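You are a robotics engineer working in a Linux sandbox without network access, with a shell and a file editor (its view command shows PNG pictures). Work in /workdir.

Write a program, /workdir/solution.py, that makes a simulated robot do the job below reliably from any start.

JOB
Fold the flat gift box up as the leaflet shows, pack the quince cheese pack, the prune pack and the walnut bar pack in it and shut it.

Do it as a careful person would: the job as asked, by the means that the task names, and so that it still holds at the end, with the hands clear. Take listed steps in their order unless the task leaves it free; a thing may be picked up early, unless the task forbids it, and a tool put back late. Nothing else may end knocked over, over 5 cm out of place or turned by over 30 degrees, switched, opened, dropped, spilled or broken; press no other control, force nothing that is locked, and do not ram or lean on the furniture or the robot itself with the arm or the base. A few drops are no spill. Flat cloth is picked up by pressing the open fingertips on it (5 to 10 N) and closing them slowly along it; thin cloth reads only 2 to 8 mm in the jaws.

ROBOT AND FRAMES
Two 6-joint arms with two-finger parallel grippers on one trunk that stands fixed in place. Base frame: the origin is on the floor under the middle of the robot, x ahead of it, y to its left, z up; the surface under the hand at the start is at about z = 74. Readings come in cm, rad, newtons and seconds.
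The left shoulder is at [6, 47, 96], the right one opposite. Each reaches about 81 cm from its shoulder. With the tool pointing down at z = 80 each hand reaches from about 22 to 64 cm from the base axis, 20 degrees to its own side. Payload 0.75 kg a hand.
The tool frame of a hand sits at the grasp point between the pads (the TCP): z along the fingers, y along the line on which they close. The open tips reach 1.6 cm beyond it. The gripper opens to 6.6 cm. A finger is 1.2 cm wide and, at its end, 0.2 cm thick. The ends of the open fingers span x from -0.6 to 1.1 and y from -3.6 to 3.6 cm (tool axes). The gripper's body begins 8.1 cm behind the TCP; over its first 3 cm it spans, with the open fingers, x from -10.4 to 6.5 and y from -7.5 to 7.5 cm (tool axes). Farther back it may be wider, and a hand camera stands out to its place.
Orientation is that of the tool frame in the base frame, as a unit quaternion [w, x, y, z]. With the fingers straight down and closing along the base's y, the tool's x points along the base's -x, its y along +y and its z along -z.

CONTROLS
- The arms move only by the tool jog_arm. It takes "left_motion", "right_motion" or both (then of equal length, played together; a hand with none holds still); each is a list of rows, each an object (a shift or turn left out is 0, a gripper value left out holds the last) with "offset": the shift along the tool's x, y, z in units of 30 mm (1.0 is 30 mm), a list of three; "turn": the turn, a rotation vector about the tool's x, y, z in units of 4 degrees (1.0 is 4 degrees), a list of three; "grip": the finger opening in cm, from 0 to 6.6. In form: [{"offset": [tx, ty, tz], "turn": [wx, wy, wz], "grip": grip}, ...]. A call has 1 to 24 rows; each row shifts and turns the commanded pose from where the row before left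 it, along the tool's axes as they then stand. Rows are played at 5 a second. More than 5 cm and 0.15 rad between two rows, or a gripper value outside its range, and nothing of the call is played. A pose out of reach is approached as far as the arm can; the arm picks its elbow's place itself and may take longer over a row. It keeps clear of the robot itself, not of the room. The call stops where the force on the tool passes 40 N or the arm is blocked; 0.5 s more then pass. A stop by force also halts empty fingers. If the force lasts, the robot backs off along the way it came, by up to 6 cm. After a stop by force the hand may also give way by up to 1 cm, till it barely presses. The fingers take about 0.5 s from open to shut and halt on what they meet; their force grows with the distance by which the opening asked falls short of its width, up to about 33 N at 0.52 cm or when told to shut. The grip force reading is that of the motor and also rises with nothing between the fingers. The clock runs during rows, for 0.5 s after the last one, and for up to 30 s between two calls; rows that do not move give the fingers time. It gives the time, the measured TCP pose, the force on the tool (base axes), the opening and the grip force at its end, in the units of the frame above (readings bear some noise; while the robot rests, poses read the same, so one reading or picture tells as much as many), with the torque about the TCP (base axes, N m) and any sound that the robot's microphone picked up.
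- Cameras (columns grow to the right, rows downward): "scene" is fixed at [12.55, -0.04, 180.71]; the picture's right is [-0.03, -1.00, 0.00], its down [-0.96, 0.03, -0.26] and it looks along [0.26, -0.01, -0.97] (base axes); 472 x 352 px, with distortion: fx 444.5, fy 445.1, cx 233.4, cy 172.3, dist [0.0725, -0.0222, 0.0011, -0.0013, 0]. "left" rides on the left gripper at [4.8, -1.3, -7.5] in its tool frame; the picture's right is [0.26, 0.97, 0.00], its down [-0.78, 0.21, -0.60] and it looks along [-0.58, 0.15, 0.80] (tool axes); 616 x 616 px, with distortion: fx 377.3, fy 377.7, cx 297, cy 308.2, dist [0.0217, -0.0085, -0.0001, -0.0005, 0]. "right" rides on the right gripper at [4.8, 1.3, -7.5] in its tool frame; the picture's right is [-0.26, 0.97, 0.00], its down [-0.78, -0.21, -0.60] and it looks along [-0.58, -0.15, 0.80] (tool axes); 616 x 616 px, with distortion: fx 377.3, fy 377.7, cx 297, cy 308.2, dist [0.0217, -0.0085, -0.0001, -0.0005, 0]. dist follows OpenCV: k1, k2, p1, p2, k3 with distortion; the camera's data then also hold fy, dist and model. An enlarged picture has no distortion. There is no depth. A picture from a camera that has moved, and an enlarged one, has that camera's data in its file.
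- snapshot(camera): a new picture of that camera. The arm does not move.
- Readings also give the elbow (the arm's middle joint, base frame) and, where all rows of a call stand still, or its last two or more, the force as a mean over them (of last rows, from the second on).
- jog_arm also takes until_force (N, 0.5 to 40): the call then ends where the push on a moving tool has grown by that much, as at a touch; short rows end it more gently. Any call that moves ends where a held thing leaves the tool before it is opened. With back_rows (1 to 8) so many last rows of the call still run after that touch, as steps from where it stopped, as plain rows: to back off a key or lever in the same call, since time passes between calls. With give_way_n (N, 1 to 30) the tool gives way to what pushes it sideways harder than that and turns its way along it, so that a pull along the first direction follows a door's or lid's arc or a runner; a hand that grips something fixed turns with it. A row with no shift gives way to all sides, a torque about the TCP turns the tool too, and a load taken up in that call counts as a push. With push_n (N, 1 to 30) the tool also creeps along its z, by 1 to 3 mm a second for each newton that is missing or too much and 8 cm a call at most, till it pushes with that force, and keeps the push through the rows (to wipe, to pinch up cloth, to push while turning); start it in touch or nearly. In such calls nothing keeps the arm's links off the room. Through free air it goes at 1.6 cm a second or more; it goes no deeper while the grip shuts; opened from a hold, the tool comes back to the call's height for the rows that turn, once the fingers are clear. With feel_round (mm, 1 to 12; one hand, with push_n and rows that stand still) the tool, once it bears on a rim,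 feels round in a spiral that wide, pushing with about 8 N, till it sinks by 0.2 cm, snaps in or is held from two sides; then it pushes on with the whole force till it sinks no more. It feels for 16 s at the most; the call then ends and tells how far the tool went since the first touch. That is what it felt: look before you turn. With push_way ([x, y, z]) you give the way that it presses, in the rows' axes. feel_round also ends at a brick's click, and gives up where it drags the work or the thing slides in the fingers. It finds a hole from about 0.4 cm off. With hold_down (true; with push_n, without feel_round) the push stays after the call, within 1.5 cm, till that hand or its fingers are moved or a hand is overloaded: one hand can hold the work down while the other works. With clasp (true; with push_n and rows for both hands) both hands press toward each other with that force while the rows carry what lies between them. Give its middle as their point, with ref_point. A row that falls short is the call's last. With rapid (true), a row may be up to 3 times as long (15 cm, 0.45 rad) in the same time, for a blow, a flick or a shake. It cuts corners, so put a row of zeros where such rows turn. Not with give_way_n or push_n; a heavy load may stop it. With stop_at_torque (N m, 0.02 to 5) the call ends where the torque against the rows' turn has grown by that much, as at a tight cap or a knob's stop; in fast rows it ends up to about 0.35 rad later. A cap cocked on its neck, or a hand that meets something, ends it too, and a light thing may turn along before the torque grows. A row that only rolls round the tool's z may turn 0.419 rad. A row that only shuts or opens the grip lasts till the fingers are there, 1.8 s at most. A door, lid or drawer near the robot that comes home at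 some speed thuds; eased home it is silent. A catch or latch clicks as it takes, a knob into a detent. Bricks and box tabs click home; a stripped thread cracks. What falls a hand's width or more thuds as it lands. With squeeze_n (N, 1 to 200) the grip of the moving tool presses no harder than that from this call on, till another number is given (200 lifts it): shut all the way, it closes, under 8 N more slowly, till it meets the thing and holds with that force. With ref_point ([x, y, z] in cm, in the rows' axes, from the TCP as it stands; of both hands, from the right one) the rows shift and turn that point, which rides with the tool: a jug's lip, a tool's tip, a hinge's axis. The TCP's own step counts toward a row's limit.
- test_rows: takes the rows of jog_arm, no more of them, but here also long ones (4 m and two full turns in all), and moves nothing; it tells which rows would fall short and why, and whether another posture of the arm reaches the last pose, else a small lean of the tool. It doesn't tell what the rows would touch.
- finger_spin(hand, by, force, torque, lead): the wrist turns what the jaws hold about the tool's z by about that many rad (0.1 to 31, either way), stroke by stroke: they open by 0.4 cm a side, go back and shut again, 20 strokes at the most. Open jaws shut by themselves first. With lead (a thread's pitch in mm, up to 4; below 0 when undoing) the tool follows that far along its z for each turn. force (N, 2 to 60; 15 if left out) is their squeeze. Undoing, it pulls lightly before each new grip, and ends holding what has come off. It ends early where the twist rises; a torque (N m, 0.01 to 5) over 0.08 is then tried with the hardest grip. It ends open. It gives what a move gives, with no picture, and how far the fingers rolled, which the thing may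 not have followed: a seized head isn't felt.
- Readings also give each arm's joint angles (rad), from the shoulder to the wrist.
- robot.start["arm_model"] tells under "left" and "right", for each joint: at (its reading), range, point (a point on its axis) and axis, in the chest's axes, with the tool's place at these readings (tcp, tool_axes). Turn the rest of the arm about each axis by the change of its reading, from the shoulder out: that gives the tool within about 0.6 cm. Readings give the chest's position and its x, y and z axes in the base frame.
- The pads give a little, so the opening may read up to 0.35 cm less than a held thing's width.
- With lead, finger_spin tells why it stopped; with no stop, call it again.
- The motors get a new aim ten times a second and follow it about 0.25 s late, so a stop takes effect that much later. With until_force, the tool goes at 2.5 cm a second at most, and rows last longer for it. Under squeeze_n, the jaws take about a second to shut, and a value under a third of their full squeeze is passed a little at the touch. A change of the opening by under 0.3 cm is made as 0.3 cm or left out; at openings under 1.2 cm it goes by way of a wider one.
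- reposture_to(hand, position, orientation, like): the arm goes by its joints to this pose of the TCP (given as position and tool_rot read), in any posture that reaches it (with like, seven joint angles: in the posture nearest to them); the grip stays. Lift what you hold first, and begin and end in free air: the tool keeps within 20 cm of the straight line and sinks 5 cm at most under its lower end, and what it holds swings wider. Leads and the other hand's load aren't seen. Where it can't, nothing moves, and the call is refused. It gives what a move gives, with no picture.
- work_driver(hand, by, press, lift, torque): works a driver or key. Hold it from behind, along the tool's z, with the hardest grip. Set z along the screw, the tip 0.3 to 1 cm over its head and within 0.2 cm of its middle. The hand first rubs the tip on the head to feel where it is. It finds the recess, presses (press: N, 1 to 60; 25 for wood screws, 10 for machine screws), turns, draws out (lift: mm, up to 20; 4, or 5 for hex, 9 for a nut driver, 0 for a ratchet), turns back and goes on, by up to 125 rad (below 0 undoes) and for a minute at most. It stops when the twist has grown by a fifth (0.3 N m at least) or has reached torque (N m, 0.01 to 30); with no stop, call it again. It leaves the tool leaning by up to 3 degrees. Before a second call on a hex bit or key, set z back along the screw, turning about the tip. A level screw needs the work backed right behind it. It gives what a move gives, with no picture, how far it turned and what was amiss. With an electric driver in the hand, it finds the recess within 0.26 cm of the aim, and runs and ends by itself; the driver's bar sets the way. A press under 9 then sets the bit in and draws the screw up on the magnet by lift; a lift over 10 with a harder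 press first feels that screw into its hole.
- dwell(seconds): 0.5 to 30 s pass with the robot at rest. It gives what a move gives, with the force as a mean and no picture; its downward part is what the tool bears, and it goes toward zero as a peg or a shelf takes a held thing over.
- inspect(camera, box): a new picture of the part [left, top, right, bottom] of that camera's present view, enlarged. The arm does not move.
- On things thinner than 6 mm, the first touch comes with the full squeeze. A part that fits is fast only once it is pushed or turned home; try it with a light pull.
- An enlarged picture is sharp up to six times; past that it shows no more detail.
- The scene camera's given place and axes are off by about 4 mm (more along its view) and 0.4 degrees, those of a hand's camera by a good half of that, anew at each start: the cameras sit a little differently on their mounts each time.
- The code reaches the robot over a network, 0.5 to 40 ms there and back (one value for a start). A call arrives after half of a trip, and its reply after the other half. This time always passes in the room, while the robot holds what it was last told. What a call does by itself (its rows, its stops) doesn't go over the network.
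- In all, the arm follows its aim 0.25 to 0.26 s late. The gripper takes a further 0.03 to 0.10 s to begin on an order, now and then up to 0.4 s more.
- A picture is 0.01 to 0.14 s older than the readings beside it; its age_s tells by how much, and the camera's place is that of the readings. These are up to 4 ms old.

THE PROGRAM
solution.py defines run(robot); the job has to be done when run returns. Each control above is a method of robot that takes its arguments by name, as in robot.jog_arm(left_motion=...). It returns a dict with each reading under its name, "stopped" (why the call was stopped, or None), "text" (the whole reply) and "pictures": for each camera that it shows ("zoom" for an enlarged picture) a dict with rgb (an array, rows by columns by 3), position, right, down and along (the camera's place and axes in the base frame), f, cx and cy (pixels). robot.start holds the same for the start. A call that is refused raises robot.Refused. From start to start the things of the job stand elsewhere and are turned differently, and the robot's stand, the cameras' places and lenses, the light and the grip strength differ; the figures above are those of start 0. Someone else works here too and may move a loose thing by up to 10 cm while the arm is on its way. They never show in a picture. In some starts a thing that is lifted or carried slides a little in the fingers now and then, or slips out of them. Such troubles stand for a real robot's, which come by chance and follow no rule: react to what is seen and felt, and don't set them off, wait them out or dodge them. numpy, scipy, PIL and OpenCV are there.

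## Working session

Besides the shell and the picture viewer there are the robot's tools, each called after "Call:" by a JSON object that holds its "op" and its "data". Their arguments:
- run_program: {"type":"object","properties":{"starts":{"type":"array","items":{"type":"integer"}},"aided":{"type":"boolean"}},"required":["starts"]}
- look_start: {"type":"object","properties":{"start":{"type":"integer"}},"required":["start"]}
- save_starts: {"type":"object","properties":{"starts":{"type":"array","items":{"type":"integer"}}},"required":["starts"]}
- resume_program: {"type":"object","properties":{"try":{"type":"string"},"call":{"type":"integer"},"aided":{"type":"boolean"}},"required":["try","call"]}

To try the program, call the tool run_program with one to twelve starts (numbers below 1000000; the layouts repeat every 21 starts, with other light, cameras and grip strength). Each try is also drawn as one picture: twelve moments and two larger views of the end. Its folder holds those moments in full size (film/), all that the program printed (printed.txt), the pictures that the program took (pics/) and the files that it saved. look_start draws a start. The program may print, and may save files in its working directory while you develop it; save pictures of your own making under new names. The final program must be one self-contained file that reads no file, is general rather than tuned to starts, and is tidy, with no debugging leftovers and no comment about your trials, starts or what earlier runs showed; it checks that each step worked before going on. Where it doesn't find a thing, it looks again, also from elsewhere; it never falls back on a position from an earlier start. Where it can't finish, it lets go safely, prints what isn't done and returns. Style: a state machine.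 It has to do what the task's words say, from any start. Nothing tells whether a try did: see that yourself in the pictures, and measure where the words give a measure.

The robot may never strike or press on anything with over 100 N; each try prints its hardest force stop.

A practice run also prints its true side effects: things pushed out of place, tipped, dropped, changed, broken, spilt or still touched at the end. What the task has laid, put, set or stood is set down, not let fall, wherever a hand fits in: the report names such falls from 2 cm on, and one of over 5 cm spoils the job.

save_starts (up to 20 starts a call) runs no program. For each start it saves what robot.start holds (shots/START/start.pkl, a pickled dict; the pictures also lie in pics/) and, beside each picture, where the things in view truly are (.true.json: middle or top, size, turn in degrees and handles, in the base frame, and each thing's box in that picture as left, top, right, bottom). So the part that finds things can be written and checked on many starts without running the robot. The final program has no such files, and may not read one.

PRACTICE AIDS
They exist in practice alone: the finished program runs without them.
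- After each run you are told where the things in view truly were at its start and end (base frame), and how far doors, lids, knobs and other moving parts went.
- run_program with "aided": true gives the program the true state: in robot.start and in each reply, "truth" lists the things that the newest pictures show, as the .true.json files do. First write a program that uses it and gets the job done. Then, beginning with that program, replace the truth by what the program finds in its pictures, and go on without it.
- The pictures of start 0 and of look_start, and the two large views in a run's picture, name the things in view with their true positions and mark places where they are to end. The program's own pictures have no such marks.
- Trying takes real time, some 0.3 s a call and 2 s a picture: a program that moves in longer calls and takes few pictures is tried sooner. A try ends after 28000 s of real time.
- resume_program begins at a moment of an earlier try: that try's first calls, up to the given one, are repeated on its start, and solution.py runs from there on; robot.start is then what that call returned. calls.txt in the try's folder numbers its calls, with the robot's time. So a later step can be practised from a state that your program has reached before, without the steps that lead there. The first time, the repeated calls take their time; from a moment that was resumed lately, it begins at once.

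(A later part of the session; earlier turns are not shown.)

```bash
cd /workdir/dev; cat job.py | head -520
```

```text
X, Y = np.array([1.0, 0, 0]), np.array([0, 1.0, 0])
CLEAR_Y, OPEN_TABLE = -23.0, np.array([38.0, -28.0, TABLE])


def leaning(toward, angle):
    """The direction of fingers whose hand leans toward a level direction."""
    c, s = polar(angle)
    return -c * UP - s * unit(toward)


class Job(Arms):
    def __init__(self, robot):
        super().__init__(robot)
        self.holding, self.packs, self.done, self.tries = {}, {}, set(), 0
        self.casts, self.whole = {cam: [] for cam in ('scene', *HANDS)}, None

    # ---- seeing

    def view(self, cam, region=None):
        if region is None:
            pic = self.call('snapshot', camera=cam)['pictures'][cam]
        else:
            pic = self.call('inspect', camera=cam, box=[int(v) for v in region])['pictures']['zoom']
        view = View(pic, cam) if cam == 'scene' else View(pic, cam, self.read_joints(cam), self.read(cam))
        arms = [self.balls(h)[:FINGERS] if h == cam else silhouette(h, self.posture(h), self.opening(h)) for h in HANDS]
        view.screens = np.vstack(arms) + [0, 0, 0, 0.2]
        self.est.admit(view)
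        if len(self.casts[cam]) < 3:
            self.casts[cam] += colour_casts(view, TABLE)
        view.balance(np.median(self.casts[cam] or [0.0]))
        view.screens = np.vstack([view.screens] + [pack.balls() for pack in self.packs.values()])
        return view

    def overhead(self, points):
        """An enlarged scene picture of these points."""
        whole = self.est.admit(self.whole)
        u = whole.project(np.array(points, float))
        size = np.array([whole.w, whole.h])
        half = size * np.clip(np.max((np.ptp(u, axis=0) + 24) / size), 0.17, 1) / 2
        middle = np.clip((u.min(0) + u.max(0)) / 2, half, size - half)
        return self.view('scene', np.r_[middle - half, middle + half])

    def look(self, views, **seek):
        """Updates the estimate from these views; the folds in seek are sought between two angles."""
        views = [self.view(w) if isinstance(w, str) else w for w in views]
        best = None
        for slack, reaches in ((0.08, (20, 12, 8, 5, 4, 3)), (0.7, (60, 40, 25, 15, 8, 5, 3))):
            est = copy.deepcopy(self.est)
            est.loosen(slack, 2 * slack)
            x = est.fit(views, reaches, skip=[k for name in seek for k in BELOW[name]])[0] if seek else est.x
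            for name, angle in est.scan(views, x, seek).items():
                est.expect(4, **{name: angle})
                x[est.index(name)] = angle
            est.x, est.C, share, good = est.fit(views, (8, 5, 4, 3) if seek else reaches, x)
            if best is None or good > 1.2 * best[1] + 5:
                best = share, good, est
            if share > 0.6:
                break
        share, good, est = best
        if share > 0.25:
            self.est = est
        self.seen('+'.join(w.cam[0] for w in views) + ('*' if slack > .5 else ''), share, good)
        return share

    def confirm(self, h, **seek):
        """Looks from a hand before it touches the box; a plan is void once the box has gone elsewhere."""
        before = self.est.box().p
        share = self.look([h], **seek)
        if share < 0.3:
            share = self.look([self.overhead(self.corners())])
        if share < 0.3 or np.linalg.norm(self.est.box().p - before) > 2.5:
            raise Setback('the box is not where it was')

    def angle(self, name):
        return self.est.x[self.est.index(name)]

    # ---- aims in the box's frame

    def place(self, point, z, y, grip, at=(0, 0, TIP), force=(0, 0, 0)):
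        """The aim that puts the tool's point `at` on a point of the box's frame, whose heights count from the table."""
        box = self.est.box()
        R = box.R @ tool(z, y)
        return Aim(box.p - UP * CARD / 2 + box.R @ np.array(point, float) - R @ np.array(at, float), R, grip, box.R @ np.array(force, float), at)

    def against(self, name, angles, point, z, y, grip, finger=0, depth=1.2, push=0.0, clear=0.0):
        """The aim at which a finger (0: both) touches a panel's outer face, reaching past a point of its edge."""
        Rp, tp = panel_frames(dict(self.est.box().ang, **angles))[name]
        R, at = tool(z, y), np.array([0, finger * grip / 2, TIP])
        tip = Rp @ [*point, 0] + tp + depth * R[:, 2]
        pts = (tip + (finger_edges(grip, (finger,) if finger else (1, -1)) - at) @ R.T - tp) @ Rp
        over = pts[inside(PANELS[name][3], pts[:, 0], pts[:, 1]), 2]
        tip = tip - Rp[:, 2] * ((over.max() if len(over) else 0) + CARD / 2 + clear)
        return self.place(tip + UP * CARD / 2, z, y, grip, at, Rp[:, 2] * push)

    def toward_shoulder(self, h, point):
        box = self.est.box()
        return unit(((MIRROR[h] @ SHOULDER - box.p) @ box.R - np.array([point[0], point[1], 0])) * [1, 1, 0])

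    def presses(self, h, spots, leans=(25, 35, 15, 45)):
        """Aims for pressing on the base with both fingertips, the handier ones first."""
        for lean in leans:
            for swing in (0, 30, -30, 60, -60):
                for spot in spots:
                    toward = rot(UP, swing) @ self.toward_shoulder(h, spot)
                    yield self.place([*spot, CARD + 0.6 * polar(lean)[1]], leaning(toward, lean), np.cross(toward, UP), 5.0)

    def rank(self, h, options, way, spots, enough, folds, moves):
        """For each move of the box: the room of the first option whose way has enough, that option, and a press for the other hand."""
        box, presses = self.est.box().bent(folds), {}
        best, picks = np.full(len(moves[0]), -9.0), [(None, None)] * len(moves[0])
        for option in options:
            room, balls = swept(h, way(*option), self.room, box, moves)
            room = np.minimum(room, enough)
            if spots is not None and (room > best).any():
                where = tuple(spots(*option))
                presses[where] = presses.get(where) or list(self.beside(OTHER[h], where, box, moves))
                choices = ((np.minimum(own, gap(balls, filled) + 0.2), press) for own, filled, press in presses[where])
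            else:
                choices = [(room, None)]
            for left, press in choices:
                both = np.minimum(room, left)
                for i in np.flatnonzero(both > best):
                    best[i], picks[i] = both[i], (option, press)
                if (best >= room).all():
                    break
            if (best >= enough).all():
                break
        return best, picks

    def choose(self, h, options, way, spots=None, enough=1.0, least=-1.0, folds=()):
        best, picks = self.rank(h, options, way, spots, enough, folds, STAY)
        return (best[0], *picks[0]) if best[0] > least else (best[0], None, None)

    def beside(self, g, spots, box, moves):
        for press in self.presses(g, spots):
            own, filled = swept(g, [press, press.moved(UP * 6)], self.room, box, moves)
            shanks = np.delete(filled[:FINGERS], [0, FINGERS // 2], 0)
            yield np.minimum(own, box_gap(shanks, box) + 0.7), filled, press

    def corners(self):
        Rs, ts = self.est.box().frames()
        return np.array([t + R @ [*c, 0] for R, t, panel in zip(Rs, ts, PANELS.values()) for c in panel[3]])

    def standing(self, moves, footing):
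        """How well the box stands after each move; at its point `footing`, a fingertip must not come down on the table's edge."""
        room = self.room.box_gap(moved_by(moves, self.corners()))
        if footing is not None:
            room = np.minimum(room, np.abs(moved_by(moves, [self.est.box().point('base', *footing)])[:, 0, 0] - self.room.near_edge) - 0.4)
        return room

    def best_place(self, wish, h, options, way, spots, footing, folds):
        """The place for the box that leaves the hands most room and is near the wish, and that room."""
        here, places = self.est.x[PLACE].copy(), np.vstack([[*wish, 0], self.room.places()])
        turns = np.array([Rz(yaw) for yaw in places[:, 2]])
        moves = turns, places * [1, 1, 0] - turns @ [*wish, 0]
        self.est.x[PLACE] = places[0]
        rooms = np.minimum(self.rank(h, options, way, spots, 1.8, folds, moves)[0], self.standing(moves, footing))
        self.est.x[PLACE] = here
        best = 1 + np.argmax((rooms - 0.05 * np.linalg.norm((places - places[0]) * [1, 0.7, 15], axis=1))[1:])
        return places[best], rooms[best]

    def arrange(self, wish, h, options, way, spots=None, footing=None, folds=()):
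        """Chooses an option and a press; where the hands have too little room, first slides the box to a better place."""
        best = None
        for attempt in range(5):
            room, option, press = self.choose(h, options, way, spots, 1.3, folds=folds)
            room = min(room, self.standing(STAY, footing)[0], self.est.box().p[1] - self.room.least_y + 2.5)
            log('   choose', h, round(room, 1), option, '' if press is None else f1(np.r_[(press.p + press.R[:, 2] * TIP - self.est.box().p) @ self.est.box().R, press.R[:, 2] @ self.est.box().R]))
            if room < 0.9 and best is None:
                best = self.best_place(wish, h, options, way, spots, footing, folds)
                log('   place', f1(best[0], 2), round(best[1], 1))
            if room >= 0.9 or room > max(-0.3, min(0.9, best[1] - 0.4) - 0.2 * attempt):
                return option, press
            if best[1] < -0.3:
                break
            (self.carry_box if 'front' in self.done else self.drag)(*best[0])
        raise Setback('the hands have no room')

    def bear(self, h, press, force):
        """Lowers a hand onto its aim until it presses about this hard, going by how the force's reading grows."""
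        self.go({h: [press.moved(UP * 1.2)]}, step=2)
        idle, sent = self.last[h + '_force'][2], force - 9
        for _ in range(4):
            self.go({h: [press.moved(0, force=-sent * UP)]})
            lack = force + idle - self.last[h + '_force'][2]
            self.show(f'bear {force} sent {sent:.0f} idle {idle:.0f}', h)
            if lack < 2:
                break
            sent += min(lack, 6)
        self.holding[h] = self.aim[h]
        if self.miss(h)[2] > 1.1:
            raise Setback('the pressing fingers did not get down')

    def hold(self, h, press, force):
        before = self.est.box().p
        self.travel(h, press.moved(UP * 6))
        self.confirm(h)
        self.bear(h, press.moved(self.est.box().p - before), force)

    def wipe(self, ways, force):
        """Leads pressing hands along their ways, pulling as hard as the friction of what they slide demands."""
        pulls = {h: 0.7 * force * (way[-1].p - way[0].p) / max(1.5, np.linalg.norm(way[-1].p - way[0].p)) for h, way in ways.items()}
        self.play({h: [a.moved(0, force=a.force + pulls[h] * min(1, i / 4)) for i, a in enumerate(way)] for h, way in ways.items()})
        self.show('wiped', 'both')
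        self.play({h: [self.aim[h].moved(-self.miss(h) * [1, 1, 0], force=self.aim[h].force)] for h in ways})
        self.aim.update({h: way[-1] for h, way in ways.items()})
        self.show('dragged', 'both')

    def let_go(self, h):
        if self.holding.pop(h, None) is None:
            return
        a = self.aim[h]
        if a.grip == 0:
            self.go({h: [a.moved(0, 4.0)] * 2 + [self.backed(a.moved(0, 4.0), 6.5)]}, step=2)
        else:
            self.go({h: [a.moved(0, force=np.maximum(a.force, 0) * UP), a.moved(UP * 6)]}, step=2)

    def withdraw(self):
        """Takes both hands out of the scene camera's view, the working one first."""
        for h in sorted(HANDS, key=lambda h: h in self.holding):
            self.let_go(h)
            if np.linalg.norm(self.aim[h].p - self.home(h).p) > 1:
                self.travel(h, self.home(h))

    def survey(self, **seek):
        self.withdraw()
        before = copy.deepcopy(self.est)
        share = self.look([self.overhead(self.corners())], **seek)
        if share < 0.5:
            first, self.est = self.est, before
            self.find(range(-40, 41, 2))
            if self.look([self.overhead(self.corners())], **seek) < share:
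                self.est = first

    def find(self, turns):
        self.whole = self.view('scene')
        place, score = find_box(self.whole, self.est.box(), turns)
        log('   find', f1(place, 2), round(float(score), 2))
        if score < 0.25:
            raise Setback('the box is not in sight')
        for i, sd in enumerate((1.5, 1.5, 0.04)):
            self.est.reset(i, place[i], sd)

    def braced(self, h, force):
        """The holding aim of the other hand, set against a push of this one."""
        a = self.holding[OTHER[h]]
        return a.moved(0, force=a.force - 0.75 * force * [1, 1, 0])

    # ---- folding

    def edge_aim(self, edge, lean, flip, tilt, angle, push=0.0, lift=0.0, out=0.0, high=0.0):
        """The outer fingertip on a flat panel's edge as it swings up, pushing toward its crease."""
        crease, outward, length, along = edge
        c, s = polar(angle)
        radial, tangent = c * outward + s * UP, c * UP - s * outward
        z = -UP - outward * tand(tilt) - along * tand(lean)
        point = crease + (length + out) * radial + UP * (0.05 + 0.6 * polar(abs(lean))[1] * 0.5 + high)
        return self.place(point, z, flip * outward, 6.6, (0, flip * 3.3, TIP), lift * tangent - push * radial)

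    def prise_way(self, edge, lean, flip, top, tilt=5):
        def aim(*args, **kw):
            return self.edge_aim(edge, lean, flip, tilt, *args, **kw)
        return [aim(0, out=0.8, high=6), aim(0, out=1.0), aim(top), aim(top - 10, out=1.5)]

    def engage(self, h, edge, lean, flip, tilt, push):
        """Sets a fingertip on the table and pushes it against a flat panel's edge."""
        def aim(*args, **kw):
            return self.edge_aim(edge, lean, flip, tilt, 0, *args, **kw)
        self.travel(h, aim(out=0.9, high=6))
        self.confirm(h)
        self.go({h: [aim(out=0.9, high=1.5)]})
        self.est.loosen(0.1, 0.3)
        self.look([h])
        self.go({h: [aim(out=0.7, high=0.5), aim(lift=-3, out=0.7)]})
        self.show('down', h)
        for part in (0.55, 1):
            a = aim(push * part, -3)
            self.go({h: [a], OTHER[h]: [self.braced(h, a.force)]})
        self.show('in', h)

    def prise(self, h, edge, lean, flip, top, tilt=5, push=8.5, lift=3.5):
        """Lifts a flat panel by the friction of a fingertip that pushes on its edge."""
        def aim(*args, **kw):
            return self.edge_aim(edge, lean, flip, tilt, *args, **kw)
        g = OTHER[h]
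        self.engage(h, edge, lean, flip, tilt, push)
        angles = top * np.linspace(0, 1, 24) ** 1.5
        way = [aim(a, push, lift * min(1, a * edge[2] / 110)) for a in angles]
        self.play({h: way, g: [self.braced(h, a.force) for a in way]})
        self.show('up', h)
        lag = -self.miss(h) @ self.est.box().R @ (polar(top)[0] * UP - polar(top)[1] * edge[1])
        if lag > 0.9:
            more = aim(top, push, lift + min(4, 2.5 * lag))
            self.play({h: self.between(way[-1], [more], step=0.5) * 2, g: [self.braced(h, more.force)]})
            self.show('more', h)
        self.go({h: [aim(top, out=0.3), aim(top - 10, out=1.5)], g: [self.holding[g]]})
        self.est.loosen(0.4, 1.5)

    def side_push(self, name, place, lean, flip, angle, **kw):
        """The outer finger on a side or a wing, to push it over inward."""
        s, crease, edge = -PANELS[name][2][1], PANELS[name][1][0], max(PANELS[name][3], key=lambda c: abs(c[0]))[0]
        depth = min(1.2 + max(0, angle - 90) / 65, abs(edge - crease) * polar(min(angle, 90))[1] - 0.3)
        z = -UP - s * X * tand(10) - Y * tand(lean)
        return self.against(name, {name: angle, 'back': 0, 'lid': 0}, (edge, place), z, flip * s * X, np.interp(angle, [25, 70], [6.6, 3.6]), flip,
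                            max(depth, 0.3), **kw)

    def lay_over(self, h, name, option, start, top, force, tolerance):
        """Pushes a side or a wing far over and holds it there, so that it springs back no farther than upright."""
        def push(angle, **kw):
            return self.side_push(name, *option, angle, **kw)
        outward = self.est.box().R @ X * -PANELS[name][2][1]
        self.go({h: [push(start).moved(outward * 1.3 + UP * 3), push(start).moved(outward * 1.0)]})
        self.settle(h, 0.25)
        self.show('beside', h)
        self.go({h: [push(start)] + [push(b, push=min(2.5, (b - start) / 10)) for b in np.linspace(start, 134, 20)]})
        for _ in range(4):
            self.go({h: [push(top, push=force)]}, step=0.5)
            self.show('over', h)
            short = self.miss(h)[2]
            if short < tolerance or force > 16:
                break
            force += min(4, 1 + 5 * (short - tolerance))
        self.dwell(10)
        self.show('held', h)
        self.go({h: [push(b) for b in np.linspace(top, 80, 10)] + [push(80).moved(UP * 5)]})
        self.est.loosen(0.3, 1)
        self.est.expect(8, **{name: 0.59 * top})

    def fold_side(self, name, h='left'):
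        s, prised, start, top = 1 if name == 'far' else -1, 60, 17, 150
        def edge(place):
            return np.array([s * 8.65, place, 0]), s * X, 5.07, Y
        def way(place, lean, flip):
            pushes = [self.side_push(name, place, lean, flip, a) for a in (start, 90, top)]
            return self.prise_way(edge(place), lean, flip, prised) + [pushes[0].moved(self.est.box().R @ X * s)] + pushes[1:]
        options = [(place, lean, flip) for lean in (4, 10, 0, -6) for place in (0, 3, -3, 6, -6) for flip in (-s, s)]
        option, press = self.arrange((35 if s > 0 else 40, 4), h, options, way, lambda place, *_: [(-s * d, place + e) for e in (0, -2) for d in (2, 4)], (s * 14.4, 0))
        self.hold(OTHER[h], press, 13)
        if self.angle(name) < 30:
            self.prise(h, edge(option[0]), *option[1:], prised, push=8.5 + self.tries)
            self.est.expect(8, **{name: 25})
            self.look([h])
        else:
            self.travel(h, self.side_push(name, *option, start).moved(self.est.box().R @ X * s * 1.3 + UP * 8))
            self.confirm(h)
        self.lay_over(h, name, option, start, top, 6.0 + self.tries, 0.5)
        self.est.expect(8, **{name + '_fe': -9, name + '_be': -9})
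        self.survey(**{name: (0, 105)})

    def pinch(self, name, angles, point, inward, flip, grip):
        """The aim whose fingertips lie on both faces of a panel at this point of the blank, pointing along `inward`."""
        Rp, tp = panel_frames(dict(self.est.box().ang, **angles))[name]
        aim = self.place(Rp @ [*point, 0][:3] + tp + UP * CARD / 2, Rp @ [*inward, 0], flip * Rp[:, 2], grip)
        aim.folds = angles
        return aim

    @staticmethod
    def backed(a, distance):
        return a.moved(-a.R[:, 2] * distance)

    def shut(self, h, a):
        self.play({h: [a.moved(0, 0.0)] * 3})
        if not 0.03 < self.opening(h) < 0.6:
            raise Setback('the card is not between the fingers')

    def fold_ear(self, name, top=150):
        side, h = PANELS[name][0], 'right' if name.endswith('fe') else 'left'
        s, e = (1 if side == 'far' else -1), SIDE[h]
        def aim(flip, angle, grip=0.0, lean=90):
            return self.pinch(name, {name: angle, side: lean}, (s * 11.6, e * 12.4), (-s, 0), flip, grip)
        def astride(flip):
            upright, leant = aim(flip, a, 4.0), aim(flip, a, 4.0, self.angle(side))
            return upright.moved(leant.p - upright.p)
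        def way(flip):
            return [astride(flip)] + [aim(flip, b) for b in np.linspace(a, top, 6)]
        a = self.angle(name)
        (flip,), press = self.arrange((34 if s > 0 else 38, 4), h, [(1,), (-1,)], way, lambda _: [(0, -e * 3), (0, -e * 5), (-s * 2.5, -e * 4), (-s * 3, -e), (-s * 5, -e * 3)])
        self.hold(OTHER[h], press, 9)
        self.travel(h, self.backed(astride(flip), 4))
        self.confirm(h, **{name: (a - 36, a + 36)} if self.tries else {})
        a = self.angle(name)
        self.go({h: [self.backed(astride(flip), 4), astride(flip)]}, step=1.5)
        self.shut(h, self.aim[h])
        self.show('shut', h)
        self.go({h: [aim(flip, b) for b in np.linspace(a, top, 22)]}, turn=7)
        self.show('ear', h)
        self.dwell(8)
        self.go({h: [aim(flip, b) for b in np.linspace(top, 89, 9)]}, turn=7)
        loose = aim(flip, 89, 2.0)
        self.go({h: [loose, loose, self.backed(loose, 4)]})
        self.est.loosen(0.3, 1)
        self.est.expect(3, **{side: 88, name: 88})
        self.survey()

    def raise_front(self, h='right'):
        edge = np.array([0, -14.93, 0]), -Y, 4.79, X
        def held(flip, front, grip=0.0):
            return self.pinch('inner', {'front': front, 'top': 0, 'inner': 55 * (1 - front / 92)}, (0, -17.9), (0, 1), flip, grip)
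        def way(flip):
            return self.prise_way(edge, 0, flip, 64, 25) + [held(-flip, a) for a in (0, 45, 92)]
        (flip,), press = self.arrange((35, 4), h, [(1,), (-1,)], way, lambda _: [(0, 3), (0, 5), (0, 1)])
        self.hold(OTHER[h], press, 13)
        self.est.expect(3, top=0)
        if self.tries:
            self.travel(h, self.edge_aim(edge, 0, flip, 25, 54, out=1.5, high=2))
            self.confirm(h, inner=(0, 60))
        if self.angle('inner') < 18:
            self.prise(h, edge, 0, flip, 64, 25, push=8 + self.tries)
            self.est.expect(3, front=0, top=0)
            self.look([h], inner=(0, 60))
        if self.angle('inner') < 9:
            raise Setback('the inner wall did not come up')
        shut, frame = held(-flip, 0), self.est.box().R
        under = shut.moved(-shut.R[:, 1] * flip * 1.35, 3.0)
        def low(y, z, force=0.0):
            return self.place([0, y, z], shut.R[:, 2] @ frame, shut.R[:, 1] @ frame, 3.0, (0, flip * 1.5, TIP), -force * UP)
        self.go({h: [low(-21.2, 2.0), low(-20.8, 0.3, 1), low(-19.0, 0.4), under]}, step=1)
        self.show('under', h)
        self.play({h: [shut.moved(-shut.R[:, 1] * flip * (g / 2 - 0.15), g) for g in (2.2, 1.3)]})
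        self.shut(h, shut)
        self.show('shut', h)
        self.go({h: [held(-flip, a) for a in np.linspace(0, 92, 20)]})
        self.show('front up', h)
        self.dwell(5)
        self.go({h: [held(-flip, a) for a in np.linspace(92, 60, 5)] + [held(-flip, 60, 3.0)] * 2 + [self.backed(held(-flip, 60, 3.0), 4)]})
        self.est.loosen(0.3, 1)
        self.est.expect(3, front=47, top=4, inner=17)
        self.survey(front=(0, 90))

    def crease_top(self, h='right'):
        """Bends the crease at the front wall's top, with the pads over the narrow strip beyond it."""
        def held(flip, front, top, grip=0.0):
            return self.pinch('top', {'front': front, 'top': top}, (0, -14.36), (0, 1), flip, grip)
        def astride(flip):
            return held(flip, self.angle('front'), self.angle('top') + self.angle('inner') / 2, 3.5)
        def way(flip):
            return [self.backed(astride(flip), 7), astride(flip), held(flip, 35, 50), held(flip, 20, 100)]
        (flip,), press = self.arrange((35, 4), h, [(1,), (-1,)], way, lambda _: [(0, 3), (0, 5), (0, 1)])
        self.hold(OTHER[h], press, 12)
        self.travel(h, self.backed(astride(flip), 7))
        self.confirm(h)
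        self.go({h: [self.backed(astride(flip), 3)]})
        self.look([h])
        self.go({h: [astride(flip)]}, step=1)
        self.settle(h)
        a = self.angle('front')
        self.shut(h, astride(flip))
        self.show('shut', h)
        self.go({h: [held(flip, np.interp(b, [0, 100], [a, 20]), b) for b in np.linspace(10, 50, 8)]})
        self.show('top', h)
        self.go({h: [held(flip, np.interp(b, [0, 100], [a, 20]), b) for b in np.linspace(50, 100, 8)]})
        self.show('top', h)
        self.dwell(5)
        loose = held(flip, 40, 65, 3.5)
        self.go({h: [held(flip, 40, 65), loose, loose, self.backed(loose, 7)]})
        self.est.loosen(0.3, 1)
        self.est.expect(5, front=38, top=48, inner=19)
        self.look([h])

    def roll_front(self, h='right'):
        def on(flip, front, top, inner, tilt, grip, push=0.0, clear=0.0):
            Rp, tp = panel_frames({'front': front, 'top': top, 'inner': inner})['inner']
            point = Rp @ [0, -18.4, -0.3 - clear] + tp + UP * CARD / 2
            return self.place(point, -UP + Y * tand(tilt), flip * Y, grip, (0, flip * grip / 2, TIP), push * Rp[:, 2])
        def start(flip, clear):
            return on(flip, *[self.angle(n) for n in ('front', 'top', 'inner')], 20, 6.0, clear=clear)
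        def squeeze(flip, grip, height=0.6, out=0.0):
            return self.place([0, grip / 2 - 9.31 - out, height], -UP, flip * Y, grip)
        def rolling(flip):
            return [on(flip, 72, 65, 30, 20, 6.0, 1.5), on(flip, 90, 75, 35, 20, 5.6, 3), on(flip, 90, 88, 55, 3, 4.4, 4)]
        def way(flip):
            return [start(flip, 2.2)] + rolling(flip) + [squeeze(flip, 1.0)]
        (flip,), press = self.arrange((35, 4), h, [(1,), (-1,)], way, lambda _: [(0, 3), (0, 5), (0, 1)])
        if OTHER[h] not in self.holding:
            self.hold(OTHER[h], press, 12)
        if self.angle('front') < 78:
            self.travel(h, start(flip, 2.2).moved(UP * 3))
            if self.tries:
                self.confirm(h)
            self.go({h: [start(flip, 2.2)]})
            self.settle(h, 0.3)
            self.go({h: [start(flip, 0)]})
            self.go({h: rolling(flip)}, step=0.6, turn=3)
            self.show('bend', h)
        else:
            self.travel(h, squeeze(flip, 4.4, 8, 1.0))
            self.confirm(h)
        self.go({h: [squeeze(flip, 4.4, 1.5, 1.0), squeeze(flip, 4.0, out=0.6), squeeze(flip, 3.4)]}, step=0.6)
        self.show('low', h)
        self.play({h: [squeeze(flip, g, z) for g, z in ((2.8, 0.7), (2.2, 1.0), (1.7, 1.4), (1.3, 1.8)) for _ in range(2)]})
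        for gently in (6, 10, 4, 8):
            self.play({h: [squeeze(flip, 1.0, 1.8).moved(0, 0.0)] * 4}, squeeze_n=200)
            self.show(f'squeeze {self.fine()}', h)
            if not 0.5 < self.opening(h) < 1.3:
                raise Setback('the inner wall has not rolled in')
            down = [squeeze(flip, 1.0, z).moved(0, 0.0, -f * gently * UP) for z, f in ((1.8, 0), (1.8, 0), (1.8, 0), (1.5, 0.5), (1.2, 1), (0.9, 1.2), (0.9, 1.2))]
            self.play({h: down}, squeeze_n=gently)
            self.show(f'pushed {gently} {self.fine()} {self.last[h + "_grasp_force"]}', h)
            if self.clicks:
                break
            self.play({h: [squeeze(flip, 1.0, z).moved(0, 1.5) for z in (0.9, 0.9, 1.4, 1.8)]})
        self.go({h: [squeeze(flip, 1.0, 0.9).moved(0, 3.0)] * 2 + [squeeze(flip, 1.0, 7.5).moved(0, 3.0)]}, squeeze_n=200)
        self.show(f'rolled {self.fine()}', h)
        self.est.loosen(0.3, 1)
        self.est.expect(2, front=90, far=89, near=89, far_fe=90, near_fe=90, top=80, inner=100)

    def seat_tabs(self, h='right'):
        """Presses on the double wall's top, over both tabs."""
        def aim(flip, lean, height, force=0.0):
            return self.place([0, -8.45, height], leaning(-Y, lean), flip * X, 6.6, force=-force * UP)
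        _, (flip, lean), _ = self.choose(h, [(f, a) for a in (0, 5) for f in (1, -1)], lambda f, a: [aim(f, a, 5.4)])
        self.travel(h, aim(flip, lean, 8.5))
        self.look([h])
        self.go({h: [aim(flip, lean, 6.2)]})
        self.settle(h)
        self.go({h: [aim(flip, lean, 5.5, 4)]})
        self.go({h: [aim(flip, lean, 5.5, 10)]})
        self.dwell(2)
        self.show('seat ' + self.fine(), h)
        self.go({h: [aim(flip, lean, 5.6), aim(flip, lean, 9)]})
```

```bash
cd /workdir/dev; sed -n '521,963p' job.py
```

```text
        self.est.expect(2, top=84, inner=96)

    def clamp(self, carry, h='right'):
        """Takes the box by its double wall; gives the aims that `carry` makes of the grasp."""
        def grasp(slant, flip):
            c, n = polar(slant)
            return self.pinch('front', {}, (0, -10.8, 0.33), (n, c), flip, 4.5)
        if h in self.holding and self.holding[h].grip == 0:
            return carry(self.holding[h])
        self.let_go(h)
        _, option, _ = self.choose(h, [(a, f) for a in (10, 25, 0, -15) for f in (1, -1)], lambda *o: [grasp(*o)] + carry(grasp(*o))[3::4])
        if option is None:
            raise Setback('the box is out of reach')
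        self.travel(h, self.backed(grasp(*option), 6.5))
        self.confirm(h)
        self.go({h: [grasp(*option)]}, step=1.5)
        self.settle(h)
        self.play({h: [grasp(*option).moved(0, 0.0, -2 * UP)] * 3})
        self.show('clamp', h)
        self.holding[h] = self.aim[h]
        if not 0.5 < self.opening(h) < 1.3:
            raise Setback('the double wall is not between the fingers')
        return carry(self.aim[h])

    def tipped(self, a, tilts):
        """The aims of a hand that holds the box and tips it about its front edge."""
        box, aims = self.est.box(), []
        pivot = box.p + box.R @ [0, -9.31, -CARD / 2]
        for tilt in tilts:
            turn = rot(box.R @ X, tilt)
            aims.append(Aim(pivot + turn @ (a.p - pivot), turn @ a.R, a.grip, a.force))
            aims[-1].folds = {'tilt': tilt}
        return aims

    def slid(self, a, place, n=21):
        """The aims of a hand that takes the box along to a place."""
        box, aims = self.est.box(), []
        for t in np.linspace(0, 1, n):
            turn = Rz((place[2] - box.yaw) * t)
            aims.append(Aim(box.p + turn @ (a.p - box.p) + t * np.array([*(place[:2] - box.p[:2]), 0]), turn @ a.R, a.grip, a.force))
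            aims[-1].folds = None
        return aims

    def carry_box(self, *place):
        self.withdraw()
        self.go({'right': self.clamp(lambda a: self.slid(a, place))})
        self.holding['right'] = self.aim['right']
        self.est.x[PLACE] = place
        self.est.loosen(0.7, 2)
        self.survey()

    def guide(self, name, point, slants, stages, rest, h='left', tilt=0):
        """Pinches a part of the lid and leads it through stages of the folds' angles, holds it at the last, and lets it go at rest."""
        def aim(slant, flip, angles, grip=0.0):
            c, n = polar(slant)
            return self.pinch(name, angles, (point[0], point[1] + angles.get('pull', 0)), (n, -c), flip, grip)
        def path(slant, flip, marks, n):
            ends = list(itertools.accumulate([{**self.est.box().ang, 'tilt': tilt, 'pull': 0}] + marks, lambda a, b: {**a, **b}))
            return [aim(slant, flip, {k: a[k] + (b[k] - a[k]) * t for k in a}) for a, b in zip(ends, ends[1:]) for t in np.linspace(0, 1, n + 1)[1:]]
        def way(slant, flip):
            return [self.backed(aim(slant, flip, {'tilt': tilt}, 5.0), 6)] + path(slant, flip, stages + [rest], 3)
        (slant, flip), _ = self.arrange((37, -3), h, [(a, f) for a in slants for f in (1, -1)], way)
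        g = OTHER[h]
        if tilt or g not in self.holding:
            tipping = self.clamp(lambda a: self.tipped(a, np.linspace(0, tilt, 13)))
        if tilt:
            self.play({g: tipping})
            self.est.tilt = tilt
            self.est.expect(3, back=self.angle('back'))
            self.show('tipped', g)
        self.travel(h, self.backed(aim(slant, flip, {}, 5.5), 6))
        self.confirm(h)
        self.go({h: [aim(slant, flip, {}, 5.5)]}, step=1.5)
        self.shut(h, self.aim[h])
        self.show('shut', h)
        aims = path(slant, flip, stages + [rest], 12)
        if tilt:
            self.play({h: aims[:12], g: tipping[-2::-1]})
            self.est.tilt, aims = 0.0, aims[12:]
            self.show('level', 'both')
        self.go({h: aims[:-12]}, turn=7)
        self.show(name, h)
        self.dwell(6)
        loose = aims[-1].moved(0, 4.0)
        self.go({h: aims[-12:] + [loose, loose, self.backed(loose, 7)]}, turn=7)
        self.est.loosen(0.3, 1)
        self.est.expect(5, **{name: rest.get(name, self.angle(name)) for name in HINGES if name in ('back', 'lid', *rest)})

    def raise_back(self):
        stages = [{'tilt': 0, 'back': max(33, self.angle('back') + 20)}, {'back': 90, 'lid': 5, 'pull': 0.5 + 0.4 * self.tries}]
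        self.guide('flap', (0, 33.3), (15, 0, 30), stages, {'back': 36, 'lid': -1, 'pull': 0}, tilt=20)
        self.survey(back=(3, 51), lid=(-6, 30))

    def fold_wing(self, name, top=115):
        s = 1 if name == 'far_wing' else -1
        self.guide(name, (s * 11.0, 27.2), (-20 * s, -35 * s, -10 * s), [{name: top}], {name: 0.58 * top})
        self.survey(**{name: (0, 90)})

    def crease_wing(self, name, h='left'):
        """Lays a wing over onto the lid, which the other hand holds down."""
        outward, top = self.est.box().R @ X * -PANELS[name][2][1], 156 + 3 * self.tries
        def way(*o):
            aims = [self.side_push(name, *o, a) for a in (60, 90, top)]
            for a in aims:
                a.folds = {'back': 0, 'lid': 0}
            return [aims[0].moved(outward * 1.2 + UP * 5)] + aims
        options = [(place, lean, flip) for lean in (15, 25, 5) for place in (24, 26, 22) for flip in (1, -1)]
        option, press = self.arrange((37, -4), h, options, way, lambda *_: [(0, 16), (0, 15), (-2, 15), (2, 15)], folds={'back': 0, 'lid': 0})
        self.hold(OTHER[h], press, 13)
        back = self.angle('back')
        self.est.expect(2, back=0, lid=0)
        self.travel(h, way(*option)[0])
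        self.confirm(h)
        self.lay_over(h, name, option, min(self.angle(name), 80), top, 3.5, 0.1)
        self.est.expect(4, back=back)
        self.survey(**{name: (50, 110)})

    def fold_flap(self, top=120):
        self.guide('flap', (0, 33.3), (15, 30, 0), [{'back': 20, 'flap': 60}, {'back': 10, 'flap': top}], {'back': 20, 'flap': 0.58 * top})
        self.survey(flap=(0, 90))

    def drag(self, x, y, yaw):
        """Slides the box under pressing fingertips to another place; it takes both hands to turn it."""
        box = self.est.box()
        def carried(a, t):
            turn = Rz((yaw - box.yaw) * t)
            p = box.p + turn @ (a.p - box.p) + t * np.array([x - box.p[0], y - box.p[1], 0])
            return Aim(p, turn @ a.R, a.grip, a.force)
        def handiest(h, spots):
            best = 0.0, None
            for press in self.presses(h, spots, (15, 25, 35, 45)):
                (room,), filled = swept(h, [press], self.room, box)
                shanks = np.delete(filled[:FINGERS], [0, FINGERS // 2], 0)
                room = min(room, box_gap(shanks, box) + 0.6, *swept(h, [carried(press, t) for t in (0, 0.5, 1)], self.room)[0])
                best = max(best, (room, press), key=lambda b: b[0])
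                if best[0] >= 1:
                    break
            return best[1]
        lid_flat = abs(self.angle('back')) + abs(self.angle('lid')) < 8
        presses = {'right': handiest('right', [(0, -3), (-3, -3)]), 'left': handiest('left', [(0, 22), (-3, 22)]) if lid_flat else None}
        if None in presses.values():
            yaw = box.yaw
            presses = next(({h: a} for h in HANDS if (a := handiest(h, [(0, 0), (-3, 3 * SIDE[h])]))), None)
            if presses is None:
                raise Setback('neither hand can slide the box')
        for h, press in presses.items():
            self.hold(h, press, 7)
        self.wipe({h: [carried(self.aim[h], t) for t in np.linspace(0, 1, 21)] for h in presses}, 7)
        self.est.x[PLACE] = x, y, yaw
        self.est.loosen(1, 3)
        self.survey()

    def stand_lid(self, h='left', tilt=12):
        """Pushes the lid up from behind, so that it comes to rest nearly upright."""
        def aim(swing, flip, back, lid, tipped=0, **kw):
            pitch = np.interp(back + lid, [20, 128], [28, 55])
            z = rot(UP, swing) @ [0, -polar(pitch)[0], -polar(pitch)[1]]
            folds = {'back': back, 'lid': lid, 'tilt': tipped}
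            a = self.against('lid', folds, (0, 29.6), z, flip * np.cross(z, UP), 0.0, 0, 0.0, **kw)
            a.folds = folds
            return a
        def start(*o):
            return aim(*o, self.angle('back'), self.angle('lid'), tilt, clear=1.5)
        def way(*o):
            return [start(*o).moved(self.est.box().R @ [0, 5, 1]), start(*o), aim(*o, 55, 0), aim(*o, 90, 38)]
        option, _ = self.arrange((37, -3), h, [(a, f) for a in (0, 15, 30) for f in (-1, 1)], way)
        tipping = self.clamp(lambda a: self.tipped(a, np.linspace(0, tilt, 6)))
        self.play({OTHER[h]: tipping})
        self.est.tilt = tilt
        self.travel(h, way(*option)[0])
        self.go({h: [start(*option), aim(*option, self.angle('back'), 0, tilt)]})
        self.show('under', h)
        self.play({OTHER[h]: tipping[::-1]})
        self.est.tilt = 0.0
        rise = [aim(*option, a, 0, push=0.5) for a in np.linspace(self.angle('back') + 2 * tilt, 90, 14)]
        self.go({h: rise + [aim(*option, 90, a, push=0.7) for a in np.linspace(0, 38, 7)]}, turn=7)
        self.show('stood', h)
        self.dwell(8)
        self.go({h: [aim(*option, 90 - 48 * t, 38 - 22 * t) for t in np.linspace(0, 1, 10)] + [aim(*option, 42, 16, clear=5)]}, turn=7)
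        self.est.expect(4, back=42, lid=16)
        self.survey(back=(0, 70))

    # ---- packing

    def floor(self, place):
        box = self.est.box()
        within = place is not None and (np.abs((np.r_[place, 0] - box.p) @ box.R)[:2] < 8.6).all()
        return TABLE + CARD * within

    def sight(self, name, view, near=None, within=13.0):
        def allowed(P):
            close = True if near is None else np.linalg.norm(P[:, :2] - near.p[:2], axis=1) < within + 4
            return (P[:, 0] > self.room.near_edge - 2) & (P[:, 0] < 68) & (np.abs(P[:, 1]) < 60) & close
        pack, share = find_pack(view, name, self.floor, allowed)
        self.seen_pack(name, view, pack, share)
        if share > 0.7:
            self.packs[name] = pack
        return pack, share

    def locate(self, name, h='right'):
        """Finds a pack in the scene picture, with both hands out of the way, or else from a hand."""
        self.withdraw()
        self.packs.pop(name, None)
        self.whole = self.view('scene')
        pack, _ = self.sight(name, self.whole)
        if pack is not None and self.sight(name, self.overhead(pack.corners(3)), pack, 4)[1] > 0.7:
            return self.packs[name]
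        for spot in ([] if pack is None else [pack.p[:2]]) + [self.est.box().p[:2], (36, -34), (50, -24), (34, -16)]:
            above = self.vantage(h, spot)
            if above is not None:
                self.travel(h, above)
                if self.sight(name, self.view(h))[1] > 0.7:
                    return self.packs[name]
        raise Setback(f'the {name} pack is not in sight')

    def vantage(self, h, spot):
        """An aim from which the hand's camera looks down on a spot of the table."""
        outward = unit((np.r_[spot, 0] - MIRROR[h] @ SHOULDER) * [1, 1, 0])
        aims = [Aim(np.r_[spot, 94] - outward * d, tool(leaning(-outward, lean), np.cross(UP, outward)), 6.6) for d, lean in ((6, 0), (12, 15), (20, 30))]
        _, option, _ = self.choose(h, [(a,) for a in aims], lambda a: [a], least=0.5)
        return option and option[0]

    def grasp(self, pack, style, grip, lift=0.0):
        """The aim astride a pack: the hand may lean along it and roll a little about it."""
        lean, roll, flip = style
        along = Rz(pack.yaw) @ X
        R = rot(along, roll) @ tool(leaning(along, lean), flip * np.cross(UP, along))
        middle = pack.p + UP * (pack.size[2] - 0.9 + 0.4 * abs(polar(lean)[1]) + 2.4 * abs(polar(roll)[1]) + lift)
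        return Aim(middle - R[:, 2] * 0.8, R, grip)

    def transfer(self, pack, goal, style, turns):
        """The aims that carry a pack to its goal, no higher than other packs and the box demand."""
        box, aims, (lean, roll, flip) = self.est.box(), [], style
        turn = (goal.yaw - pack.yaw + math.pi / 2) % math.pi - math.pi / 2 + turns * math.pi
        for t in np.linspace(0, 1, 2 + int(max(np.linalg.norm(goal.p - pack.p) / 2, abs(turn) / 0.13))):
            there = Pack(pack.name, *(pack.p + t * (goal.p - pack.p))[:2], pack.yaw + t * turn, TABLE, pack.size)
            free = np.linalg.norm(np.maximum(np.abs((there.p - box.p) @ box.R)[:2] - 9.3, 0)) - 5
            lift = np.clip(9.5 - free, 3.6, 7.6) if self.angle('far') > 45 else 3.6
            aims.append(self.grasp(there, (lean, roll * (1 - t), flip), 0.0, lift))
        return aims, Pack(pack.name, *goal.p[:2], pack.yaw + turn, goal.p[2], pack.size)

    def pick(self, name, style, h='right'):
        """Looks at a pack from above until it lies still, and takes it by its sides."""
        pack = self.packs[name]
        wide = min(6.6, pack.size[1] + (2.0 if pack.p[2] == TABLE else 1.3))
        for _ in range(3):
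            hover = self.grasp(pack, style, wide, 9)
            self.travel(h, hover.moved(hover.R[:, 0] * 2))
            seen, share = self.sight(name, self.view(h), pack)
            if share <= 0.7:
                raise Setback(f'the {name} pack is not where it was')
            seen.yaw = pack.yaw + (seen.yaw - pack.yaw + math.pi / 2) % math.pi - math.pi / 2
            pack, shift = seen, np.linalg.norm(seen.p - pack.p)
            if shift < 2:
                break
        self.go({h: [self.grasp(pack, style, wide, 3)]})
        self.settle(h, 0.25)
        self.go({h: [self.grasp(pack, style, wide)]}, step=1.5)
        self.play({h: [self.grasp(pack, style, 0.0)] * 6}, squeeze_n=15)
        self.show('grasp', h)
        if abs(self.opening(h) - pack.size[1] + 0.1) > 0.45 + abs(style[1]) / 50:
            raise Setback(f'the {name} pack is not between the fingers')
        self.carrying = True
        return self.packs.pop(name)

    def handling(self, pack, goal, h='right'):
        """The style of grasp, and the half turns, with which a pack can be carried to a goal; None if there is none."""
        def way(style, turns):
            aims, end = self.transfer(pack, goal, style, turns)
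            ends = [aims[-1], self.grasp(end, (style[0], 0, style[2]), 6.0)]
            return [self.grasp(pack, style, 6.6, 9), self.grasp(pack, style, 6.6)] + aims[::3] + ends
        styles = sorted(itertools.product(range(-36, 37, 12), range(-16, 17, 8), (1, -1)), key=lambda s: abs(s[0]) + 2.6 * abs(s[1]))
        room, option, _ = self.choose(h, list(itertools.product(styles, (0, 1, -1))), way, enough=1.2, least=-0.3)
        log('   pack', pack.name, room, option)
        return option

    def rake(self, name):
        """Slides a pack that no grasp reaches toward the open table, under pressing fingertips."""
        pack, box = self.packs[name], self.est.box()
        others = [other for other in self.packs.values() if other is not pack]
        def free(shift):
            there = Pack(name, *(pack.p + shift)[:2], pack.yaw, TABLE, pack.size)
            return (self.room.on_table(there.p[None] - 2 * X) and box_gap(there.balls(), box) > min(0.3, box_gap(pack.balls(), box) - 0.2)
                    and not any(other.covers(there.corners(), 0.3).any() for other in others))
        def press(lean, heading, flip):
            toward = np.array([*polar(heading), 0])
            R = tool(leaning(toward, lean), flip * np.cross(toward, UP))
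            return Aim(pack.p + UP * (pack.size[2] + 0.6 * polar(lean)[1]) - R[:, 2] * TIP, R, 2.0)
        shifts = sorted((d * np.array([*polar(a), 0]) for a in range(0, 360, 30) for d in (5, 9)), key=lambda s: np.linalg.norm(pack.p + s - OPEN_TABLE))
        for shift, h in itertools.product([s for s in shifts if free(s) and free(s / 2)][:6], ('right', 'left')):
            options = list(itertools.product((15, 30, 45), range(0, 360, 30), (1, -1)))
            _, option, _ = self.choose(h, options, lambda *o: [press(*o).moved(UP * 6), press(*o), press(*o).moved(shift)], least=0.3)
            if option is not None:
                log('   rake', h, f1(shift), option)
                self.travel(h, press(*option).moved(UP * 6))
                self.bear(h, press(*option), 5)
                self.wipe({h: [self.aim[h].moved(shift * t, force=self.aim[h].force) for t in np.linspace(0, 1, 13)]}, 5)
                return
        raise Setback(f'the {name} pack is out of reach')

    def move_pack(self, name, goal_of, h='right'):
        for _ in range(4):
            option = self.handling(self.packs[name], goal_of())
            if option is not None:
                break
            self.rake(name)
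            self.locate(name)
        else:
            raise Setback(f'the {name} pack is out of reach')
        aims, goal = self.transfer(self.pick(name, option[0]), goal_of(), *option)
        style = option[0][0], 0, option[0][2]
        self.go({h: aims}, turn=8)
        if goal.p[2] > TABLE:
            self.packs[name] = Pack(name, *goal.p[:2], goal.yaw, TABLE + 7.6)
            self.look([h])
            aims, goal = self.transfer(goal, goal_of(), style, 0)
        self.go({h: [aims[-1], self.grasp(goal, style, 0.0, 3)]})
        self.settle(h, 0.25)
        self.go({h: [self.grasp(goal, style, 0.0, 0.5), self.grasp(goal, style, 0.0).moved(0, force=-2 * UP)]}, step=1)
        self.show('down', h)
        self.carrying, self.packs[name] = False, goal
        loose = self.grasp(goal, style, goal.size[1] + 0.9)
        self.play({h: [loose] * 3}, squeeze_n=200)
        self.go({h: [loose.moved(UP * 5), self.grasp(goal, style, 6.6, 9)]})
        del self.packs[name]
        if self.sight(name, self.view(h), goal)[1] <= 0.7:
            self.locate(name)

    def berth(self, name):
        x, y, turn = {'quince': (3.3, 3.5, 90), 'prune': (-3.4, 2.9, 90), 'walnut': (2.8, -4.0, 0)}[name]
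        box = self.est.box()
        return Pack(name, *(box.p + box.R @ [x, y, 0])[:2], box.yaw + math.radians(turn), TABLE + CARD)

    def parking(self, name):
        """The nearest free place for a pack that is clear of where the box is folded."""
        pack = self.packs[name]
        others = [other for other in self.packs.values() if other is not pack]
        spots = [Pack(name, x, y, yaw, TABLE, pack.size) for x in range(29, 55) for y in range(-46, -26) for yaw in (pack.yaw, 0.0, math.pi / 2)]
        spots.sort(key=lambda spot: np.linalg.norm(spot.p - pack.p) + 2 * (spot.yaw != pack.yaw))
        for gap_to_others, spot in itertools.product((1.5, 0.3), spots):
            if (spot.corners()[:, 1].max() < CLEAR_Y - 1.5 and self.room.on_table(spot.corners(1)) and self.room.leaflet_gap(spot.balls()) > 6
                    and not any(spot.crowds(other, gap_to_others) for other in others)):
                return spot
        raise Setback('there is no free place on the table')

    def packed(self, name):
        """Whether a pack lies flat inside the box's walls."""
        pack, box = self.packs[name], self.est.box()
        return pack.size[2] < 3 and (np.abs((pack.corners() - box.p) @ box.R)[:, :2] < [8.1, 8.6]).all()

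    # ---- shutting

    def tuck(self, flip, lid, flap, force=0.0):
        """One fingertip on the flap and the other on the lid, astride the crease between them."""
        frames = panel_frames({'back': 89, 'lid': lid, 'flap': flap})
        (Rl, _), (Rf, tf) = frames['lid'], frames['flap']
        z, y = np.array([0, polar(55)[0], -polar(55)[1]]), np.array([0, polar(55)[1], polar(55)[0]])
        reach = (3.0 * y @ -Rl[:, 2] + CARD / 2 * (Rf[:, 2] @ Rl[:, 2] - 1)) / (Rf[:, 1] @ Rl[:, 2])
        point = Rf @ [0, 31.3 + reach, -CARD / 2] + tf + 3.0 * y + UP * CARD / 2
        a = self.place(point, z, flip * y, 3.0, (0, flip * 1.5, TIP), force * z)
        a.folds = {'back': 89, 'lid': lid, 'flap': flap}
        return a

    def lid_press(self, flip, lid, pitch, grip, force=0.0):
        """The rear fingertip on the lid, near its front edge."""
        Rl, tl = panel_frames({'back': 89, 'lid': lid})['lid']
        z, y = np.array([0, polar(pitch)[0], -polar(pitch)[1]]), np.array([0, polar(pitch)[1], polar(pitch)[0]])
        return self.place(Rl @ [0, 28.9, -CARD / 2] + tl + UP * CARD / 2, z, flip * y, grip, (0, flip * grip / 2, TIP), -force * UP)

    def block(self, flip, push=0.0, clear=0.0):
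        """Both fingertips behind the back wall."""
        return self.against('back', {'back': 90}, (0, 13.0), leaning(Y, 30), flip * X, 6.6, 0, 0.0, push, clear)

    def lower_lid(self):
        def aim(flip, back, lid, **kw):
            a = self.against('lid', {'back': back, 'lid': lid}, (0, np.interp(lid, [38, 68], [27, 23.5])), leaning(Y, np.interp(back + lid, [50, 158], [50, 25])), flip * X, 4.0, 0, 0.0, **kw)
            a.folds = {'back': back, 'lid': lid}
            return a
        def rest():
            return self.angle('back'), self.angle('lid')
        (flip,), _ = self.arrange((37, -3), 'left', [(1,), (-1,)], lambda f: [aim(f, *rest(), clear=5), aim(f, *rest()), aim(f, 90, 38), aim(f, 90, 68)])
        self.travel('left', aim(flip, *rest(), clear=5))
        self.confirm('left')
        self.settle('left', 0.3)
        self.go({'left': [aim(flip, *np.array(rest()) * (1 - t) + t * np.array([90, 30]), push=0.5) for t in np.linspace(0, 1, 14)]}, turn=7)
        self.show('upright', 'left')
        self.go({'left': [aim(flip, 90, a, push=1.0) for a in np.linspace(30, 68, 16)]})
        self.settle('left', 0.3)
        self.show('lower', 'left')
        self.est.loosen(0.5, 1.5)
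        self.est.expect(3, back=88, lid=68)

    def tuck_flap(self):
        _, (flip,), _ = self.choose('right', [(1,), (-1,)], lambda f: [self.tuck(f, 68, 66), self.tuck(f, 84, 95), self.lid_press(f, 91, 85, 5.0)])
        self.travel('right', self.backed(self.tuck(flip, self.angle('lid'), self.angle('flap')), 6))
        self.look(['right'])
        lid, flap = self.angle('lid'), self.angle('flap')
        self.go({'right': [self.backed(self.tuck(flip, lid, flap), 0.3)]}, step=1.5)
        self.settle('right')
        self.show('astride', 'both')
        side = 1 if self.aim['left'].R[:, 1] @ self.est.box().R[:, 0] > 0 else -1
        self.go({'left': [self.aim['left'].moved(UP * 2), self.block(side, clear=2).moved(UP * 5), self.block(side, clear=1.2)]})
        self.settle('left')
        self.go({'left': [self.block(side, clear=-0.3)]})
        self.show('behind', 'both')
        steps = np.linspace(0, 1, 10)
        for deeper in (0, 0.5, 1.0):
            def tuck(*args):
                a = self.tuck(flip, *args)
                return a.moved(self.est.box().R @ Y * deeper, force=a.force)
            self.go({'right': [tuck(lid + (71 - lid) * t, flap + (104 - flap) * t, 2 * t) for t in steps]})
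            self.settle('right')
            self.show('tucked', 'both')
            self.go({'right': [tuck(71 + 8 * t, 104 - 2 * t, 2) for t in steps[::2]] + [tuck(79 + 5 * t, 102 - 8 * t, 2) for t in steps[::2]]})
            self.show('lowered', 'both')
            if self.miss('right')[2] < 1.0:
                break
            lid, flap = 73, 94
        self.play({'right': [self.lid_press(flip, 84 + 2 * t, 55 + 30 * t, 3.0 + 0.4 * round(5 * t), 2) for t in steps]})
        self.show('pivoted', 'both')
        self.go({'right': [self.lid_press(flip, 91, 85, 5.0, 6)]}, step=0.5)
        self.show('pressed', 'both')
        self.dwell(10)
        self.go({'right': [self.lid_press(flip, 90, 85, 5.0), self.lid_press(flip, 90, 85, 5.0).moved(UP * 6)],
                 'left': [self.block(side, clear=1.5), self.block(side, clear=2.0).moved(UP * 6)]})
        self.show('off', 'both')
        self.est.loosen(0.3, 1)
        self.est.expect(2, back=88, lid=91, flap=88, far_wing=92, near_wing=92, far=89, near=89, far_be=89, near_be=89)
        self.survey()

    def flush(self, h='right'):
        """Whether the box keeps within the outline of a shut one, seen from above and from its side."""
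        views = [self.overhead(Pack('box', *self.est.x[PLACE], TABLE, SHUT_SIZE).corners(5))]
        aims = [self.place([-d, -4, 16], -UP, Y, 6.6) for d in (11, 8, 5)]
        _, option, _ = self.choose(h, [(a,) for a in aims], lambda a: [a], least=0.5)
        if option is not None:
            self.travel(h, *option)
            views.append(self.view(h))
            self.withdraw()
        self.look(views)
        strays = [stray_card(self.est.admit(view), self.est.box(), self.room.open_top()) for view in views]
        log('   stray', strays)
        return max(strays) < 10
```

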